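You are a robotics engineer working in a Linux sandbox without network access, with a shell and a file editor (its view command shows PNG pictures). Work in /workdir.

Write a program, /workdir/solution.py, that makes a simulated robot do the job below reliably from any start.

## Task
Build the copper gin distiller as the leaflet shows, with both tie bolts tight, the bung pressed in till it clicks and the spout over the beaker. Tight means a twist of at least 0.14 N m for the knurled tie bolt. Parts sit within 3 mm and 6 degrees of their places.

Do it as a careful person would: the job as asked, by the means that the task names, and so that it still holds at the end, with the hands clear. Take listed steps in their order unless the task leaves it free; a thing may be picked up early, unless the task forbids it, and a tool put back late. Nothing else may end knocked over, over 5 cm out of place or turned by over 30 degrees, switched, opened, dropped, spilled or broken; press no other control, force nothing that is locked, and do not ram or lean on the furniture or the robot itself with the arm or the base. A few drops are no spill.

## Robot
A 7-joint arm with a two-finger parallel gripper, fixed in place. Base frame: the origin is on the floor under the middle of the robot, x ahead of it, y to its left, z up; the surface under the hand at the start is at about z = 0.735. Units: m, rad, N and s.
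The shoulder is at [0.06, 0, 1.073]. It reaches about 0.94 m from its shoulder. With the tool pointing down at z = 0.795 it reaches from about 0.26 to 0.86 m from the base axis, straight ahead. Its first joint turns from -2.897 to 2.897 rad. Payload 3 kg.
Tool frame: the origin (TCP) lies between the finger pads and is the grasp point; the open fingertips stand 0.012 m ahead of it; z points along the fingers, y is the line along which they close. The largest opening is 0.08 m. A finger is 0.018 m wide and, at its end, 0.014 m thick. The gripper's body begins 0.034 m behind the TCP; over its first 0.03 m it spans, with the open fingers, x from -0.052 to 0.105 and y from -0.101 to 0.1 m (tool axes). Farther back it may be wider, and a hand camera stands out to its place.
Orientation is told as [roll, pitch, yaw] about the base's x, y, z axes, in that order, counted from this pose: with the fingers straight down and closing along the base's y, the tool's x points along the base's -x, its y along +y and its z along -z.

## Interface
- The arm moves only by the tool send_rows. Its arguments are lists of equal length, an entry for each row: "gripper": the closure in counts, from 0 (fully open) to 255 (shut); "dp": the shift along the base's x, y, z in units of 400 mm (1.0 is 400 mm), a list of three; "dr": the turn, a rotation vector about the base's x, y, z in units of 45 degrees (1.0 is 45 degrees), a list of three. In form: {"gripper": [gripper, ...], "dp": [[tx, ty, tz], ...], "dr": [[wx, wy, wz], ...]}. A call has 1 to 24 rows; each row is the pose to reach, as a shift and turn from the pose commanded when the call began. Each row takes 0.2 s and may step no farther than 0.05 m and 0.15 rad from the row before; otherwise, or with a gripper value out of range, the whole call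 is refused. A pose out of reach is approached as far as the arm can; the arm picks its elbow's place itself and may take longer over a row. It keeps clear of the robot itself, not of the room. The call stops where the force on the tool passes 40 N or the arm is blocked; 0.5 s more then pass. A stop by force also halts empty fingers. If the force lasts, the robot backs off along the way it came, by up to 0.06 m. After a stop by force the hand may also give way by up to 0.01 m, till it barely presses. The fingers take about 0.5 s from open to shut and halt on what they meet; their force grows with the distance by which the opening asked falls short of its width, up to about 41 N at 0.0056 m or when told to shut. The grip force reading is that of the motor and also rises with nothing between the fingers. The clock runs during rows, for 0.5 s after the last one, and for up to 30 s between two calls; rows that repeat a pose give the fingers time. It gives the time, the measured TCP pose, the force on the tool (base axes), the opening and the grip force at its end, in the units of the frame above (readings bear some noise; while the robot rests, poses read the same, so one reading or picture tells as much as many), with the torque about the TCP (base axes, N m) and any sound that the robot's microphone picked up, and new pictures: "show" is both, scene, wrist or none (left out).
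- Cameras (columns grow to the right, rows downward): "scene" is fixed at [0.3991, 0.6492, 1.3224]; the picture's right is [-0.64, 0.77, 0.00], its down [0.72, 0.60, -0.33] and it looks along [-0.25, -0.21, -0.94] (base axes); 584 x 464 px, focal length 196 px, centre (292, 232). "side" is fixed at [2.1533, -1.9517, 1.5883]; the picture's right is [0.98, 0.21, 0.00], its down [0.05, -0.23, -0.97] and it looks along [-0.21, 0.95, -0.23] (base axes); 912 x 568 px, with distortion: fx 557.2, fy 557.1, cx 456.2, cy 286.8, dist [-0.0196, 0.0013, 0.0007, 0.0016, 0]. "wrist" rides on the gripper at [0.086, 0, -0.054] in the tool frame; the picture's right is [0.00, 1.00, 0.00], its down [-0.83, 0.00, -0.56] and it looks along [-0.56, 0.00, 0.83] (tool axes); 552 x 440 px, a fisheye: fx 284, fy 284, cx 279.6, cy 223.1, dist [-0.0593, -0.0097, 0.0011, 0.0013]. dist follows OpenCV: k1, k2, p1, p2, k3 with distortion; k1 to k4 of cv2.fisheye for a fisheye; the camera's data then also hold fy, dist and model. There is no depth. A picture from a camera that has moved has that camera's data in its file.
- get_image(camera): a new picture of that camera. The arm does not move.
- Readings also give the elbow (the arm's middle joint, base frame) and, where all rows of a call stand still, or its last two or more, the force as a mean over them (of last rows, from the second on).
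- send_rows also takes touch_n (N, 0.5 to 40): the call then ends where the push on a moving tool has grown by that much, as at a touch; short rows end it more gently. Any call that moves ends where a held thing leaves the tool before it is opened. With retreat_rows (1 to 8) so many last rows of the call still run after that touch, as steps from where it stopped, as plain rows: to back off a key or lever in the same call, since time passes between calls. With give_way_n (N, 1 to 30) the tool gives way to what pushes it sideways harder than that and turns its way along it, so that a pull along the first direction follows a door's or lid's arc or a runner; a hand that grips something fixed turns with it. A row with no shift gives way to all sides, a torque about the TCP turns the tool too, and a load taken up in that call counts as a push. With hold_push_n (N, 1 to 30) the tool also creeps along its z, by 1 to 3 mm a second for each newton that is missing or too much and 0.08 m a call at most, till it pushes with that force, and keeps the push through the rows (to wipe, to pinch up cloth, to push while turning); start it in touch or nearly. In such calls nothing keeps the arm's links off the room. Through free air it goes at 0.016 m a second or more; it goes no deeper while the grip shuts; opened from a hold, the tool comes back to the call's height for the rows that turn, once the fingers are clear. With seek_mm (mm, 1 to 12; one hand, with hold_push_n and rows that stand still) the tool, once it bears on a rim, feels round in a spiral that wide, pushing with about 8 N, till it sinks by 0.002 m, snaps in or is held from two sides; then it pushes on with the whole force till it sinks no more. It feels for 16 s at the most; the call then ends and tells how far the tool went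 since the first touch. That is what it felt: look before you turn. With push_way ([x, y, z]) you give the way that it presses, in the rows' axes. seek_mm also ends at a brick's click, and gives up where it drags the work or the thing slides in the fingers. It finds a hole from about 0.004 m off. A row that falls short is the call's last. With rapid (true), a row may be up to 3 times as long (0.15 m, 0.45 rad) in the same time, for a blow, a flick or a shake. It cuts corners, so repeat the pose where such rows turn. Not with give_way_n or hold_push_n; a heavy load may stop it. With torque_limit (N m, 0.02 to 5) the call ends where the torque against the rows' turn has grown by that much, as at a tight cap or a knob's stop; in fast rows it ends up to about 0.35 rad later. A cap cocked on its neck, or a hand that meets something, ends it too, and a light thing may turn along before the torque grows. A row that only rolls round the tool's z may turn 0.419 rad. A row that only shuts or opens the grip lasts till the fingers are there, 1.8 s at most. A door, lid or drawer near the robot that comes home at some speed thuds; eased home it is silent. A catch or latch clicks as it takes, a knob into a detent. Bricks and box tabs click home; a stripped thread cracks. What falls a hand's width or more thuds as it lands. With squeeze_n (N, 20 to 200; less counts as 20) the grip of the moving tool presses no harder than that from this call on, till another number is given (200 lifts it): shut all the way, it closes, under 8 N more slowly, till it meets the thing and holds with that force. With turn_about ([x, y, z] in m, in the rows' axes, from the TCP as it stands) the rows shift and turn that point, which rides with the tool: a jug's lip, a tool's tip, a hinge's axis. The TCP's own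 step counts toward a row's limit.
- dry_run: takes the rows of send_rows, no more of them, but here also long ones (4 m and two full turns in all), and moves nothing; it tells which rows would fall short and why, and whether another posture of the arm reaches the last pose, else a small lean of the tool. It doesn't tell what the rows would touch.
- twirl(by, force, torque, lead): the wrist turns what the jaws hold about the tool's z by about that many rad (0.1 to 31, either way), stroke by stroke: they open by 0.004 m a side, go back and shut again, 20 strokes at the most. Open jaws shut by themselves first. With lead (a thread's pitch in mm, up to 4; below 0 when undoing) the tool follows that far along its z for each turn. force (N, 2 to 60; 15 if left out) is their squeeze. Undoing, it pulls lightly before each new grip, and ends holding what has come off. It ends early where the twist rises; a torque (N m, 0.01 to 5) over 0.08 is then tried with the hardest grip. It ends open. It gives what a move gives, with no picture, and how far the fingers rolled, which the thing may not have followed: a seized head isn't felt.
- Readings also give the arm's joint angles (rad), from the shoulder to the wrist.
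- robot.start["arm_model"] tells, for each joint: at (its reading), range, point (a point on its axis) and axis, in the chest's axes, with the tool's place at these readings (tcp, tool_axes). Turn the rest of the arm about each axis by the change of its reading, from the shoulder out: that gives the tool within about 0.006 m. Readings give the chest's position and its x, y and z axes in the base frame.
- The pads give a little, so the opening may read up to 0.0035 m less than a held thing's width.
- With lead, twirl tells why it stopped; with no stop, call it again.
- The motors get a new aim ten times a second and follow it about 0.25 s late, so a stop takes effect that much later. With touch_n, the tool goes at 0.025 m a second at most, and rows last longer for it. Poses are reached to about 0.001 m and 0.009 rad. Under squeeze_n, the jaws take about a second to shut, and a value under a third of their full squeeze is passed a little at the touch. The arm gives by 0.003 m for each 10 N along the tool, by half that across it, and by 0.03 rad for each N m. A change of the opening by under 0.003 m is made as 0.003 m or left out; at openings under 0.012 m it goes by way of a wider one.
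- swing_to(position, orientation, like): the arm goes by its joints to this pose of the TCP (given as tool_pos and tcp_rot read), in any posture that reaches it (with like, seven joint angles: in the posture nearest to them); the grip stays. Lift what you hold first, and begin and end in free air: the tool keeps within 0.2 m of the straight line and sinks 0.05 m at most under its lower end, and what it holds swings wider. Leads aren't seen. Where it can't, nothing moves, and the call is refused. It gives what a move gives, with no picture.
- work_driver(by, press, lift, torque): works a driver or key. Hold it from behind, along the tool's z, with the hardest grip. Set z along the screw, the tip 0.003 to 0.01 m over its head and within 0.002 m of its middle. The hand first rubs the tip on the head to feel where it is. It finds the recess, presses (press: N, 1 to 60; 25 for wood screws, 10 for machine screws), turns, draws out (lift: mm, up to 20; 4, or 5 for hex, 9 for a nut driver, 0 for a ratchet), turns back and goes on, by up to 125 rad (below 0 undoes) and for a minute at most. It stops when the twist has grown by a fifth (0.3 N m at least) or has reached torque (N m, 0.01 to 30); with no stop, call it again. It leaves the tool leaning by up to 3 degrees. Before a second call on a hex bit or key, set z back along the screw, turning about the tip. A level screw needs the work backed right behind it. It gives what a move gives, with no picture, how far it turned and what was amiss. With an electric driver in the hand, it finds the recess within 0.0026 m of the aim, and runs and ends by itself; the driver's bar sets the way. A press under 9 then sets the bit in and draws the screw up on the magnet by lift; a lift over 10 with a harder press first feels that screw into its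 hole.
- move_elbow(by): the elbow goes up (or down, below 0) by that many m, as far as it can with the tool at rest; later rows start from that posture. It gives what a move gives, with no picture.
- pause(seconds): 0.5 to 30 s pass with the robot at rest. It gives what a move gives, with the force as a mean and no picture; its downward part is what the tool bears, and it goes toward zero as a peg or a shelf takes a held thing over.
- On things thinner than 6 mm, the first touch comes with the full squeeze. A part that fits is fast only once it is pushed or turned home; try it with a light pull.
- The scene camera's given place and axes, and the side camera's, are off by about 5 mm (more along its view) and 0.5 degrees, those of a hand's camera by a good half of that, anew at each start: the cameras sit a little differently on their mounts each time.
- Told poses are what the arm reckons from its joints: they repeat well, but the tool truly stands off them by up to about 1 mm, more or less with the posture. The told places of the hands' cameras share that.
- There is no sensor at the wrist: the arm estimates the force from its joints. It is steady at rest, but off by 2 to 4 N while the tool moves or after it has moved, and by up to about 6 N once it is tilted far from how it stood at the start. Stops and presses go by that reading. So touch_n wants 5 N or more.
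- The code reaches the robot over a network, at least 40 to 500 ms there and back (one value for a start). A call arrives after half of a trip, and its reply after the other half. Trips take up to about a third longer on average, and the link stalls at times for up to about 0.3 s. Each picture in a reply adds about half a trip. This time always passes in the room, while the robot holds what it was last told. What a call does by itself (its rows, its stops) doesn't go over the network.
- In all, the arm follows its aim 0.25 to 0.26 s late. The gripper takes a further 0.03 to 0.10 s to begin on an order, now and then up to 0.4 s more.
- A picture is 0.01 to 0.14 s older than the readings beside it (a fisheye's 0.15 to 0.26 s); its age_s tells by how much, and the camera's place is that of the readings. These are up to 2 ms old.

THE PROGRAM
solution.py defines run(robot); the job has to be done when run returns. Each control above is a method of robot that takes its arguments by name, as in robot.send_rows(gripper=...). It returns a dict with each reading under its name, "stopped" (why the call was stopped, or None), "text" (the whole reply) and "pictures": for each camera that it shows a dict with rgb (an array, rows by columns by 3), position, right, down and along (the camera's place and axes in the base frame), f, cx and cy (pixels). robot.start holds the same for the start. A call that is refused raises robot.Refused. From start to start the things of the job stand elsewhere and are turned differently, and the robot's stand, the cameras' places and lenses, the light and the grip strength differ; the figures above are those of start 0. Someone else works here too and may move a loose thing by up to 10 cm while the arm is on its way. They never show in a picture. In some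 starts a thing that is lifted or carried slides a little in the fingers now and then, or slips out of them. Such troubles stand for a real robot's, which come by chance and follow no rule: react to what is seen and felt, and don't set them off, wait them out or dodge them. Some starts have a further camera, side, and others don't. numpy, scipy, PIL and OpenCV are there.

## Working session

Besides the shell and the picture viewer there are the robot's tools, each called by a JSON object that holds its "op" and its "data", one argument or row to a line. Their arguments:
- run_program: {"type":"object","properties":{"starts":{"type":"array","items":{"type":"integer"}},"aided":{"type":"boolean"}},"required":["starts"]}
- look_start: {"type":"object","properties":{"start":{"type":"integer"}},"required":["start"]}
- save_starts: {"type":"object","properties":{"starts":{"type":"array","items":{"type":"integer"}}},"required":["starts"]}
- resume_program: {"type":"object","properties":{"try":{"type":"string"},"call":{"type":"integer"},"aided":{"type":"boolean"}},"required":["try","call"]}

Start 0 reads:
t: 0.0
tool_pos: [0.0794, 0.5012, 1.0409]
tcp_rot: [0.0, -0.002, 0.002]
ft_force: [0.0, 0.0, 0.0]
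torque: [0.0, 0.0, 0.0]
finger_gap: 0.0799
finger_force: 0.1
joint angles: [1.227, -0.106, 0.3, 2.271, 0.037, 0.974, 1.503]
elbow: [0.052, 0.05, 1.396]
chest position: [0.0, -0.0001, 1.073]
chest axes: [[1.0, -0.0002, 0.0], [0.0002, 1.0, 0.0], [0.0, 0.0, 1.0]]
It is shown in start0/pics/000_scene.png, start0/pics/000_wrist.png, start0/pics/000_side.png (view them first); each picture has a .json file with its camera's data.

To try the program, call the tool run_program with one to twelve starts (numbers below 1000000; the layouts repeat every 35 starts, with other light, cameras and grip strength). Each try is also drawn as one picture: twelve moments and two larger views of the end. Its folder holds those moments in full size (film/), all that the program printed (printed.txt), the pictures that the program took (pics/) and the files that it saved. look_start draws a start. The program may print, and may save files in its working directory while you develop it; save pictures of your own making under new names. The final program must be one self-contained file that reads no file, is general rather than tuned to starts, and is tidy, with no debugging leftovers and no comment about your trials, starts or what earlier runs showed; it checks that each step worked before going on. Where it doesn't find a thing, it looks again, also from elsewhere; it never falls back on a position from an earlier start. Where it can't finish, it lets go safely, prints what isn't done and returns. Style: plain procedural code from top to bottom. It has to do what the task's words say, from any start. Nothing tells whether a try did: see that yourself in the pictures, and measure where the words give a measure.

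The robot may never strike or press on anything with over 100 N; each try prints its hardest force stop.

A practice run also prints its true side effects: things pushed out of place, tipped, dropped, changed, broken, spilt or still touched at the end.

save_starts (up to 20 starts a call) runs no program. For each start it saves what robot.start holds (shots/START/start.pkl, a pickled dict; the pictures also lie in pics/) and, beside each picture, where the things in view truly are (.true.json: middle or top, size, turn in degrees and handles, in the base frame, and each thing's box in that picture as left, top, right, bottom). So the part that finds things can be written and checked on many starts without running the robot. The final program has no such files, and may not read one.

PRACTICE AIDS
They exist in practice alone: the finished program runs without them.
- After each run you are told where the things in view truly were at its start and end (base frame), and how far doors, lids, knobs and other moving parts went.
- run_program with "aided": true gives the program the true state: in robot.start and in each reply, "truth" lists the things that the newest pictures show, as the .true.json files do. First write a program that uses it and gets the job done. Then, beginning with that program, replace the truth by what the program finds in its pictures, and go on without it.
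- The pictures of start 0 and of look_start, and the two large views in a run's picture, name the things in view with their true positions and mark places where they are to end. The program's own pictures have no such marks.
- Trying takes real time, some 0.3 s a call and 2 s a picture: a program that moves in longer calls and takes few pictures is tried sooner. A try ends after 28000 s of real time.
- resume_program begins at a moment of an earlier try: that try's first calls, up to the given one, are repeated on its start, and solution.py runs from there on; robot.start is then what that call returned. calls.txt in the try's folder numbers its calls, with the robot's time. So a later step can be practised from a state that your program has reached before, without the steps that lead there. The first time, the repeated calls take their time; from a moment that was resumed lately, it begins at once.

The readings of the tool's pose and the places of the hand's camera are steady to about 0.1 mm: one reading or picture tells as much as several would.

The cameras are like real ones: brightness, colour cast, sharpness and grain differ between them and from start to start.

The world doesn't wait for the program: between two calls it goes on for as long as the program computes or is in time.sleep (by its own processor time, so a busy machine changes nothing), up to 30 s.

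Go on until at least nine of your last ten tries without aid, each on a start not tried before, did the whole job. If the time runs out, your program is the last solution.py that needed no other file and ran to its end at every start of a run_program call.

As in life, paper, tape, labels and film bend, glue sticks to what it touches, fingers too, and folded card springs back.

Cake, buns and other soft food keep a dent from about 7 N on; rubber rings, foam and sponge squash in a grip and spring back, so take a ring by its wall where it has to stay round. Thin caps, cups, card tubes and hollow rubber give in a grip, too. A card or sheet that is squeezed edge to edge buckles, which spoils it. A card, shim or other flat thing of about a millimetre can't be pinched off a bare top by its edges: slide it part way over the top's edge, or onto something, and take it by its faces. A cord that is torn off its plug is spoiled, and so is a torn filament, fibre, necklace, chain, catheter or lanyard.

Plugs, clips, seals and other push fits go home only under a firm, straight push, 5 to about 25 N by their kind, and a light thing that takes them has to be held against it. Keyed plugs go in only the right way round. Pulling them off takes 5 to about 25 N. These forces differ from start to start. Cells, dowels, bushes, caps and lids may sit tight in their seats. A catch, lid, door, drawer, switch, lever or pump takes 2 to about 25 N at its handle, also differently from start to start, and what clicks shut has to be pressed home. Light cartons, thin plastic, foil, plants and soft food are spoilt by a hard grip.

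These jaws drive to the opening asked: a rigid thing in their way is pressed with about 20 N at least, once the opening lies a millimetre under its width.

```bash
cd /workdir; ls -laR . | head -60; cat start0/pics/*.json; nproc; free -g; python3 -c "import cv2, scipy, numpy; print(cv2.__version__, scipy.__version__, numpy.__version__)"; pip list 2>/dev/null
```

```text
.:
total 16
drwxr-xr-x  4 agent agent 4096 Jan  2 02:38 .
drwxr-xr-x 22 root  root  4096 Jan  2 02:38 ..
drwxr-xr-x  2 agent agent 4096 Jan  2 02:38 pics
drwxr-xr-x  3 agent agent 4096 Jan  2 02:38 start0

./pics:
total 8
drwxr-xr-x 2 agent agent 4096 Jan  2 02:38 .
drwxr-xr-x 4 agent agent 4096 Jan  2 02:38 ..

./start0:
total 12
drwxr-xr-x 3 agent agent 4096 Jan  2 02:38 .
drwxr-xr-x 4 agent agent 4096 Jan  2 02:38 ..
drwxr-xr-x 2 agent agent 4096 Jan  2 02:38 pics

./start0/pics:
total 1564
drwxr-xr-x 2 agent agent   4096 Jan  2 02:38 .
drwxr-xr-x 3 agent agent   4096 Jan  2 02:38 ..
-rw-r--r-- 1 agent agent    197 Jan  1  1970 000_scene.json
-rw-r--r-- 1 agent agent 427236 Jan  1  1970 000_scene.png
-rw-r--r-- 1 agent agent    273 Jan  1  1970 000_side.json
-rw-r--r-- 1 agent agent 775522 Jan  1  1970 000_side.png
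-rw-r--r-- 1 agent agent    270 Jan  1  1970 000_wrist.json
-rw-r--r-- 1 agent agent 371308 Jan  1  1970 000_wrist.png
{"position": [0.3991, 0.6492, 1.3224], "right": [-0.6402, 0.7682, 0.0], "down": [0.7248, 0.604, -0.3314], "along": [-0.2546, -0.2122, -0.9435], "f": 195.7, "cx": 292.0, "cy": 232.0, "age_s": 0.044}{"position": [2.1533, -1.9517, 1.5883], "right": [0.9768, 0.214, 0.0], "down": [0.0498, -0.2275, -0.9725], "along": [-0.2081, 0.95, -0.2329], "f": 557.2, "cx": 456.2, "cy": 286.8, "fy": 557.1, "dist": [-0.0196, 0.0013, 0.0007, 0.0016, 0], "model": "radial", "age_s": 0.032}{"position": [-0.0068, 0.5013, 1.0951], "right": [-0.0, 1.0, -0.0011], "down": [0.8258, 0.0007, 0.564], "along": [0.564, -0.0008, -0.8258], "f": 284.0, "cx": 279.6, "cy": 223.1, "fy": 284.0, "dist": [-0.0593, -0.0097, 0.0011, 0.0013], "model": "fisheye", "age_s": 0.228}2
               total        used        free      shared  buff/cache   available
Mem:               3           0           3           0           0           3
Swap:              0           0           0
4.12.0 1.16.1 2.3.5
```

View /workdir/start0/pics/000_scene.png

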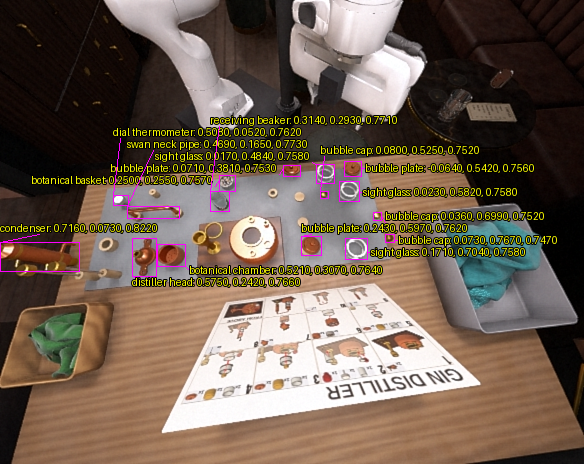

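View /workdir/start0/pics/000_wrist.png

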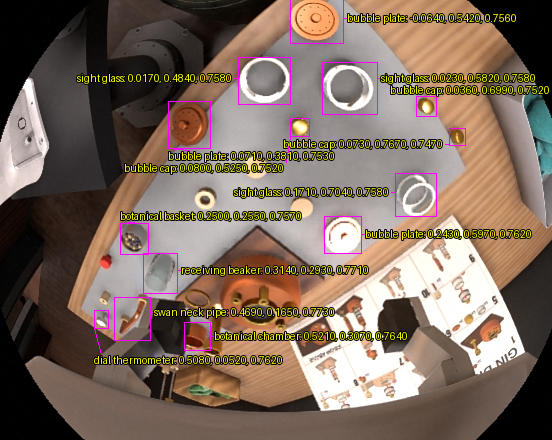

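View /workdir/start0/pics/000_side.png

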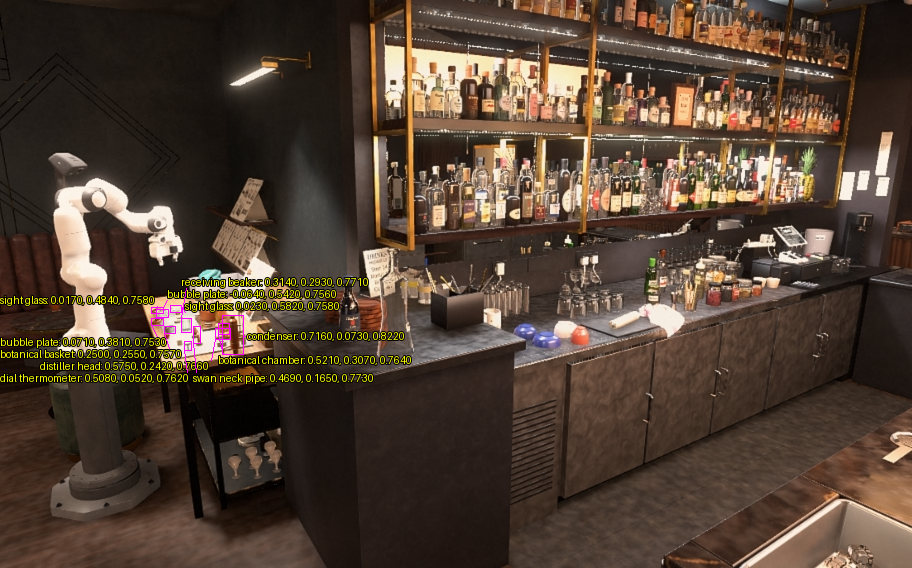

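{"op": "save_starts", "data": {
  "starts": [0,1,2,3,4,5,6,7,8,9,10,11,12,13,14,15,16,17,18,19]
}}

```text
shots/0: start.pkl, pics/000_scene.true.json, pics/000_wrist.true.json, pics/000_side.true.json
shots/1: start.pkl, pics/000_scene.true.json, pics/000_wrist.true.json, pics/000_side.true.json
shots/2: start.pkl, pics/000_scene.true.json, pics/000_wrist.true.json, pics/000_side.true.json
shots/3: start.pkl, pics/000_scene.true.json, pics/000_wrist.true.json, pics/000_side.true.json
shots/4: start.pkl, pics/000_scene.true.json, pics/000_wrist.true.json, pics/000_side.true.json
shots/5: start.pkl, pics/000_scene.true.json, pics/000_wrist.true.json, pics/000_side.true.json
shots/6: start.pkl, pics/000_scene.true.json, pics/000_wrist.true.json, pics/000_side.true.json
shots/7: start.pkl, pics/000_scene.true.json, pics/000_wrist.true.json, pics/000_side.true.json
shots/8: start.pkl, pics/000_scene.true.json, pics/000_wrist.true.json, pics/000_side.true.json
shots/9: start.pkl, pics/000_scene.true.json, pics/000_wrist.true.json, pics/000_side.true.json
shots/10: start.pkl, pics/000_scene.true.json, pics/000_wrist.true.json, pics/000_side.true.json
shots/11: start.pkl, pics/000_scene.true.json, pics/000_wrist.true.json, pics/000_side.true.json
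shots/12: start.pkl, pics/000_scene.true.json, pics/000_wrist.true.json, pics/000_side.true.json
shots/13: start.pkl, pics/000_scene.true.json, pics/000_wrist.true.json, pics/000_side.true.json
shots/14: start.pkl, pics/000_scene.true.json, pics/000_wrist.true.json, pics/000_side.true.json
shots/15: start.pkl, pics/000_scene.true.json, pics/000_wrist.true.json, pics/000_side.true.json
shots/16: start.pkl, pics/000_scene.true.json, pics/000_wrist.true.json, pics/000_side.true.json
shots/17: start.pkl, pics/000_scene.true.json, pics/000_wrist.true.json, pics/000_side.true.json
shots/18: start.pkl, pics/000_scene.true.json, pics/000_wrist.true.json, pics/000_side.true.json
shots/19: start.pkl, pics/000_scene.true.json, pics/000_wrist.true.json, pics/000_side.true.json
```

{"op": "look_start", "data": {
  "start": 1
}}

```text
t: 0.0
tool_pos: [0.3856, 0.1406, 1.1315]
tcp_rot: [0.0, 0.0, -0.002]
ft_force: [0.0, 0.0, 0.0]
torque: [0.0, 0.0, 0.0]
finger_gap: 0.08
finger_force: 0.0
joint angles: [0.367, -0.646, 0.033, 2.522, 0.021, 1.267, 0.387]
elbow: [-0.0572, -0.042, 1.375]
chest position: [-0.0, 0.0, 1.073]
chest axes: [[1.0, -0.0002, 0.0], [0.0002, 1.0, 0.0], [0.0, 0.0, 1.0]]
pictures: runs/002_start1/pics/000_scene.png, runs/002_start1/pics/000_wrist.png, runs/002_start1/pics/000_side.png
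```

```bash
cd /workdir; ls shots/0 shots/0/pics; cat shots/0/pics/000_scene.true.json; echo; python3 -c "
import pickle
d=pickle.load(open('shots/0/start.pkl','rb'))
for k,v in d.items():
    if k=='pictures':
        for c,p in v.items(): print(c,{a:(b if a!='rgb' else b.shape) for a,b in p.items()})
    else: print(k,repr(v))
"
```

```text
shots/0:
pics
start.pkl

shots/0/pics:
000_scene.json
000_scene.png
000_scene.true.json
000_side.json
000_side.png
000_side.true.json
000_wrist.json
000_wrist.png
000_wrist.true.json
{"time_s": 0.0, "things": [{"name": "bubble plate", "centre": [0.243, 0.597, 0.762], "size": [0.058, 0.058, 0.024], "yaw": -120.0, "tilt": 17, "foot_top_z": [0.739, 0.784], "box": [301, 236, 321, 255]}, {"name": "bubble cap", "centre": [0.036, 0.699, 0.752], "size": [0.022, 0.022, 0.016], "yaw": 97.0, "tilt": 0, "foot_top_z": [0.744, 0.759], "box": [373, 212, 381, 220]}, {"name": "sight glass", "centre": [0.017, 0.484, 0.758], "size": [0.055, 0.055, 0.028], "yaw": 54.0, "tilt": 0, "foot_top_z": [0.744, 0.772], "box": [316, 164, 334, 183]}, {"name": "bubble plate", "centre": [-0.064, 0.542, 0.756], "size": [0.058, 0.058, 0.024], "yaw": 139.0, "tilt": 0, "foot_top_z": [0.744, 0.767], "box": [344, 161, 361, 176]}, {"name": "bubble cap", "centre": [0.073, 0.767, 0.747], "size": [0.022, 0.022, 0.016], "yaw": 97.0, "tilt": 27, "foot_top_z": [0.733, 0.761], "box": [385, 234, 394, 242]}, {"name": "sight glass", "centre": [0.171, 0.704, 0.758], "size": [0.055, 0.055, 0.028], "yaw": -53.0, "tilt": 0, "foot_top_z": [0.744, 0.772], "box": [345, 238, 367, 259]}, {"name": "bubble plate", "centre": [0.071, 0.381, 0.753], "size": [0.058, 0.058, 0.024], "yaw": -17.0, "tilt": 20, "foot_top_z": [0.729, 0.778], "box": [283, 165, 300, 176]}, {"name": "bubble cap", "centre":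 [0.08, 0.525, 0.752], "size": [0.022, 0.022, 0.016], "yaw": -45.0, "tilt": 0, "foot_top_z": [0.744, 0.759], "box": [320, 191, 328, 198]}, {"name": "sight glass", "centre": [0.023, 0.582, 0.758], "size": [0.055, 0.055, 0.028], "yaw": -45.0, "tilt": 0, "foot_top_z": [0.744, 0.772], "box": [339, 181, 359, 201]}, {"name": "botanical chamber", "centre": [0.521, 0.307, 0.764], "size": [0.058, 0.058, 0.04], "yaw": 53.0, "tilt": 0, "foot_top_z": [0.744, 0.784], "box": [157, 244, 185, 266]}, {"name": "botanical basket", "centre": [0.25, 0.255, 0.757], "size": [0.044, 0.044, 0.026], "yaw": -133.0, "tilt": 0, "foot_top_z": [0.744, 0.77], "box": [219, 175, 235, 191]}, {"name": "distiller head", "centre": [0.575, 0.242, 0.766], "size": [0.058, 0.113, 0.044], "yaw": -45.0, "tilt": 0, "foot_top_z": [0.744, 0.788], "box": [132, 238, 156, 276]}, {"name": "condenser", "centre": [0.716, 0.073, 0.822], "size": [0.038, 0.091, 0.174], "yaw": -38.0, "tilt": 0, "foot_top_z": [0.735, 0.909], "box": [0, 242, 79, 271]}, {"name": "swan neck pipe", "centre": [0.469, 0.165, 0.773], "size": [0.138, 0.012, 0.058], "yaw": -45.0, "tilt": 0, "foot_top_z": [0.744, 0.802], "box": [127, 206, 179, 218]}, {"name": "dial thermometer", "centre": [0.508, 0.052, 0.762], "size": [0.03, 0.03, 0.036], "yaw": 135.0, "tilt": 0, "foot_top_z": [0.744, 0.78], "box": [113, 195, 128, 205]}, {"name": "receiving beaker", "centre": [0.314, 0.293, 0.771], "size": [0.042, 0.042, 0.055], "yaw": -44.0, "tilt": 0, "foot_top_z": [0.744, 0.799], "box": [210, 191, 229, 211]}]}
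stopped None
text 't: 0.0\ntool_pos: [0.0794, 0.5012, 1.0409]\ntcp_rot: [0.0, -0.002, 0.002]\nft_force: [0.0, 0.0, 0.0]\ntorque: [0.0, 0.0, 0.0]\nfinger_gap: 0.0799\nfinger_force: 0.1\njoint angles: [1.227, -0.106, 0.3, 2.271, 0.037, 0.974, 1.503]\nelbow: [0.052, 0.05, 1.396]\nchest position: [0.0, -0.0001, 1.073]\nchest axes: [[1.0, -0.0002, 0.0], [0.0002, 1.0, 0.0], [0.0, 0.0, 1.0]]'
t 0.0
tool_pos [0.0794, 0.5012, 1.0409]
tcp_rot [0.0, -0.002, 0.002]
ft_force [0.0, 0.0, 0.0]
torque [0.0, 0.0, 0.0]
finger_gap 0.0799
finger_force 0.1
joint angles [1.227, -0.106, 0.3, 2.271, 0.037, 0.974, 1.503]
elbow [0.052, 0.05, 1.396]
chest position [0.0, -0.0001, 1.073]
chest axes [[1.0, -0.0002, 0.0], [0.0002, 1.0, 0.0], [0.0, 0.0, 1.0]]
scene {'position': array([0.3991, 0.6492, 1.3224]), 'right': array([-0.6402,  0.7682,  0.    ]), 'down': array([ 0.7248,  0.604 , -0.3314]), 'along': array([-0.2546, -0.2122, -0.9435]), 'f': 195.7, 'cx': 292.0, 'cy': 232.0, 'age_s': 0.044, 'rgb': (464, 584, 3)}
wrist {'position': array([-0.0068,  0.5013,  1.0951]), 'right': array([-0.    ,  1.    , -0.0011]), 'down': array([8.258e-01, 7.000e-04, 5.640e-01]), 'along': array([ 5.640e-01, -8.000e-04, -8.258e-01]), 'f': 284.0, 'cx': 279.6, 'cy': 223.1, 'fy': 284.0, 'dist': array([-0.0593, -0.0097,  0.0011,  0.0013]), 'model': 'fisheye', 'age_s': 0.228, 'rgb': (440, 552, 3)}
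side {'position': array([ 2.1533, -1.9517,  1.5883]), 'right': array([0.9768, 0.214 , 0.    ]), 'down': array([ 0.0498, -0.2275, -0.9725]), 'along': array([-0.2081,  0.95  , -0.2329]), 'f': 557.2, 'cx': 456.2, 'cy': 286.8, 'fy': 557.1, 'dist': array([-0.0196,  0.0013,  0.0007,  0.0016,  0.    ]), 'model': 'radial', 'age_s': 0.032, 'rgb': (568, 912, 3)}
arm_model {'at': [1.22697, -0.10716, 0.29967, 2.27085, 0.03683, 0.97424, 1.50238], 'range': [[-2.86234, 2.86234], [-1.72788, 1.72788], [-2.86234, 2.86234], [0.10472, 3.03687], [-2.86234, 2.86234], [-0.57596, 3.12414], [-3.64774, 2.07694]], 'point': [[0.06, 0.0, 0.0], [0.06, 0.0, 0.0], [0.0486, -0.0318, 0.3142], [0.0521, 0.0502, 0.3226], [0.0734, 0.4134, 0.1748], [0.0734, 0.4134, 0.1748], [0.0794, 0.5012, 0.0678]], 'axis': [[0.0, 0.0, 1.0], [-0.9415, 0.3371, 0.0], [-0.0361, -0.1007, 0.9943], [-0.9985, 0.0457, -0.0316], [0.0556, 0.825, -0.5624], [-0.9978, 0.0665, -0.0011], [0.001, -0.0007, -1.0]], 'slides': [False, False, False, False, False, False, False], 'tcp': [0.0795, 0.5011, -0.0322], 'tool_axes': [[-1.0, -0.0018, -0.001], [-0.0018, 1.0, -0.0008], [0.001, -0.0007, -1.0]]}
```

View /workdir/runs/002_start1/pics/000_scene.png

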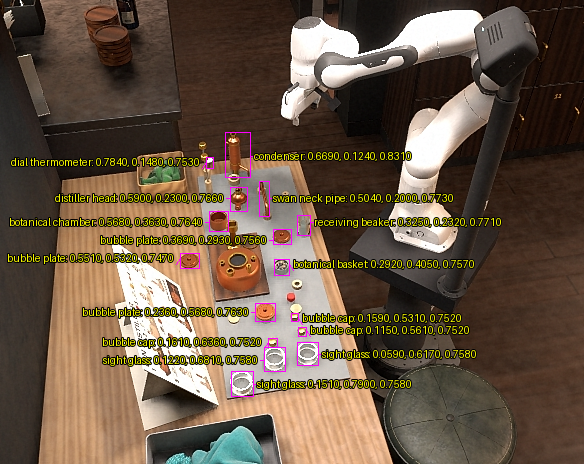

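View /workdir/runs/002_start1/pics/000_wrist.png

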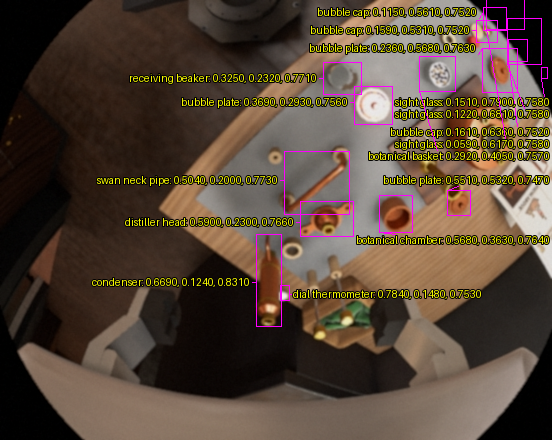

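```bash
cd /workdir; mkdir -p dev; cat > dev/mont.py <<'E'
import sys, cv2, numpy as np
def mont(files, cols, out, scale=1.0, labels=None):
    ims=[cv2.imread(f) if isinstance(f,str) else f for f in files]
    ims=[cv2.resize(i,None,fx=scale,fy=scale,interpolation=cv2.INTER_CUBIC if scale>1 else cv2.INTER_AREA) for i in ims]
    h=max(i.shape[0] for i in ims); w=max(i.shape[1] for i in ims)
    rows=(len(ims)+cols-1)//cols
    M=np.zeros((rows*h,cols*w,3),np.uint8)
    for k,i in enumerate(ims):
        i=i.copy()
        cv2.putText(i,str(labels[k] if labels else k),(5,16),cv2.FONT_HERSHEY_SIMPLEX,0.5,(0,255,0),1)
        M[(k//cols)*h:(k//cols)*h+i.shape[0],(k%cols)*w:(k%cols)*w+i.shape[1]]=i
    cv2.imwrite(out,M)
if __name__=='__main__':
    mont(sys.argv[4:],int(sys.argv[2]),sys.argv[1],float(sys.argv[3]),[f.split('/')[-1] for f in sys.argv[4:]])
E
python3 -c "
import sys; sys.path.insert(0,'dev')
from mont import mont
mont([f'shots/{i}/pics/000_scene.png' for i in range(9)],3,'dev/m1.png')
mont([f'shots/{i}/pics/000_wrist.png' for i in range(9)],3,'dev/m2.png')
"
python3 - <<'E'
import pickle,json
for i in range(20):
    d=pickle.load(open(f'/workdir/shots/{i}/start.pkl','rb'))
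    p=d['pictures']
    print(i,d['tool_pos'],d['tcp_rot'],d['chest position'],list(p),p['scene']['position'],p['scene']['f'],p['scene']['rgb'].shape,p['wrist']['f'],p['wrist']['rgb'].shape,p['wrist'].get('model'))
E
```

```text
0 [0.0794, 0.5012, 1.0409] [0.0, -0.002, 0.002] [0.0, -0.0001, 1.073] ['scene', 'wrist', 'side'] [0.3991 0.6492 1.3224] 195.7 (464, 584, 3) 284.0 (440, 552, 3) fisheye
1 [0.3856, 0.1406, 1.1315] [0.0, 0.0, -0.002] [-0.0, 0.0, 1.073] ['scene', 'wrist', 'side'] [-0.4389  1.4361  2.2247] 637.4 (464, 584, 3) 284.0 (440, 552, 3) fisheye
2 [0.1009, 0.4166, 1.1174] [0.0, 0.0, -0.002] [0.0002, -0.0, 1.0728] ['scene', 'wrist', 'side'] [0.2198 0.6495 1.3223] 195.7 (464, 584, 3) 284.0 (440, 552, 3) fisheye
3 [0.379, 0.2514, 1.0326] [0.0, 0.0, 0.0] [0.0, -0.0, 1.0729] ['scene', 'wrist', 'side'] [ 0.052  -0.6487  1.4827] 243.3 (464, 584, 3) 284.0 (440, 552, 3) fisheye
4 [0.3935, 0.2041, 1.0631] [0.0, 0.0, 0.0] [-0.0001, -0.0, 1.073] ['scene', 'wrist', 'side'] [0.6037 1.5111 2.2009] 637.4 (464, 584, 3) 284.0 (440, 552, 3) fisheye
5 [0.4742, 0.0804, 1.092] [0.002, 0.002, -0.004] [-0.0001, -0.0, 1.0731] ['scene', 'wrist', 'side'] [0.0511 0.499  1.4826] 201.1 (464, 584, 3) 284.0 (440, 552, 3) fisheye
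6 [0.3989, 0.0951, 1.1135] [-0.002, 0.003, -0.002] [0.0002, -0.0002, 1.073] ['scene', 'wrist', 'side'] [ 0.2203 -0.6474  1.4833] 254.4 (464, 584, 3) 284.0 (440, 552, 3) fisheye
7 [0.4167, 0.0648, 1.0333] [0.0, 0.0, 0.0] [0.0001, -0.0, 1.0732] ['scene', 'wrist', 'side'] [ 0.051  -0.6477  1.3233] 248.0 (464, 584, 3) 284.0 (440, 552, 3) fisheye
8 [0.3302, 0.3433, 1.1131] [0.0, 0.0, 0.0] [-0.0001, 0.0001, 1.0731] ['scene', 'wrist', 'side'] [ 0.3994 -0.4975  1.3233] 223.2 (464, 584, 3) 284.0 (440, 552, 3) fisheye
9 [0.2746, 0.4833, 1.1127] [0.0, 0.0, 0.0] [-0.0, 0.0, 1.0729] ['scene', 'wrist', 'side'] [ 0.2201 -0.4975  1.4833] 269.7 (464, 584, 3) 284.0 (440, 552, 3) fisheye
10 [0.3054, 0.4694, 1.1189] [0.0, 0.0, 0.0] [0.0001, -0.0002, 1.073] ['scene', 'wrist', 'side'] [ 0.402  -0.4979  1.3239] 213.7 (464, 584, 3) 284.0 (440, 552, 3) fisheye
11 [0.4804, 0.0718, 1.0405] [-0.002, -0.003, 0.002] [0.0, -0.0001, 1.0729] ['scene', 'wrist', 'side'] [0.2213 0.6493 1.3225] 195.7 (464, 584, 3) 284.0 (440, 552, 3) fisheye
12 [0.4481, -0.0149, 1.0848] [0.0, 0.0, 0.0] [0.0002, -0.0001, 1.073] ['scene', 'wrist', 'side'] [0.0526 0.499  1.3235] 285.2 (464, 584, 3) 284.0 (440, 552, 3) fisheye
13 [0.3864, -0.3037, 1.114] [0.0, 0.002, 0.0] [0.0001, -0.0002, 1.0729] ['scene', 'wrist', 'side'] [0.2219 0.6483 1.4833] 247.0 (464, 584, 3) 284.0 (440, 552, 3) fisheye
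14 [0.3508, 0.4365, 1.0384] [0.0, 0.0, 0.0] [0.0001, -0.0001, 1.0728] ['scene', 'wrist', 'side'] [ 0.2197 -0.4972  1.4838] 272.7 (464, 584, 3) 284.0 (440, 552, 3) fisheye
15 [0.3588, 0.3916, 1.0339] [0.0, 0.0, 0.0] [0.0001, -0.0001, 1.073] ['scene', 'wrist', 'side'] [0.4001 0.6489 1.322 ] 204.8 (464, 584, 3) 284.0 (440, 552, 3) fisheye
16 [0.3219, 0.3227, 1.123] [0.0, 0.0, 0.0] [-0.0001, 0.0001, 1.0729] ['scene', 'wrist', 'side'] [ 0.3996 -0.4978  1.483 ] 238.8 (464, 584, 3) 284.0 (440, 552, 3) fisheye
17 [0.2142, 0.4428, 1.0846] [0.0, 0.0, 0.0] [0.0001, 0.0, 1.0732] ['scene', 'wrist', 'side'] [-1.4342  1.4594  1.7643] 637.4 (464, 584, 3) 284.0 (440, 552, 3) fisheye
18 [0.3847, -0.2019, 1.0663] [0.0, 0.0, 0.0] [-0.0001, 0.0002, 1.0732] ['scene', 'wrist', 'side'] [ 0.0524 -0.4987  1.4836] 250.1 (464, 584, 3) 284.0 (440, 552, 3) fisheye
19 [0.3458, 0.4408, 1.0429] [0.002, 0.0, -0.002] [-0.0001, -0.0001, 1.0731] ['scene', 'wrist', 'side'] [ 0.4002 -0.4972  1.4836] 231.2 (464, 584, 3) 284.0 (440, 552, 3) fisheye
```

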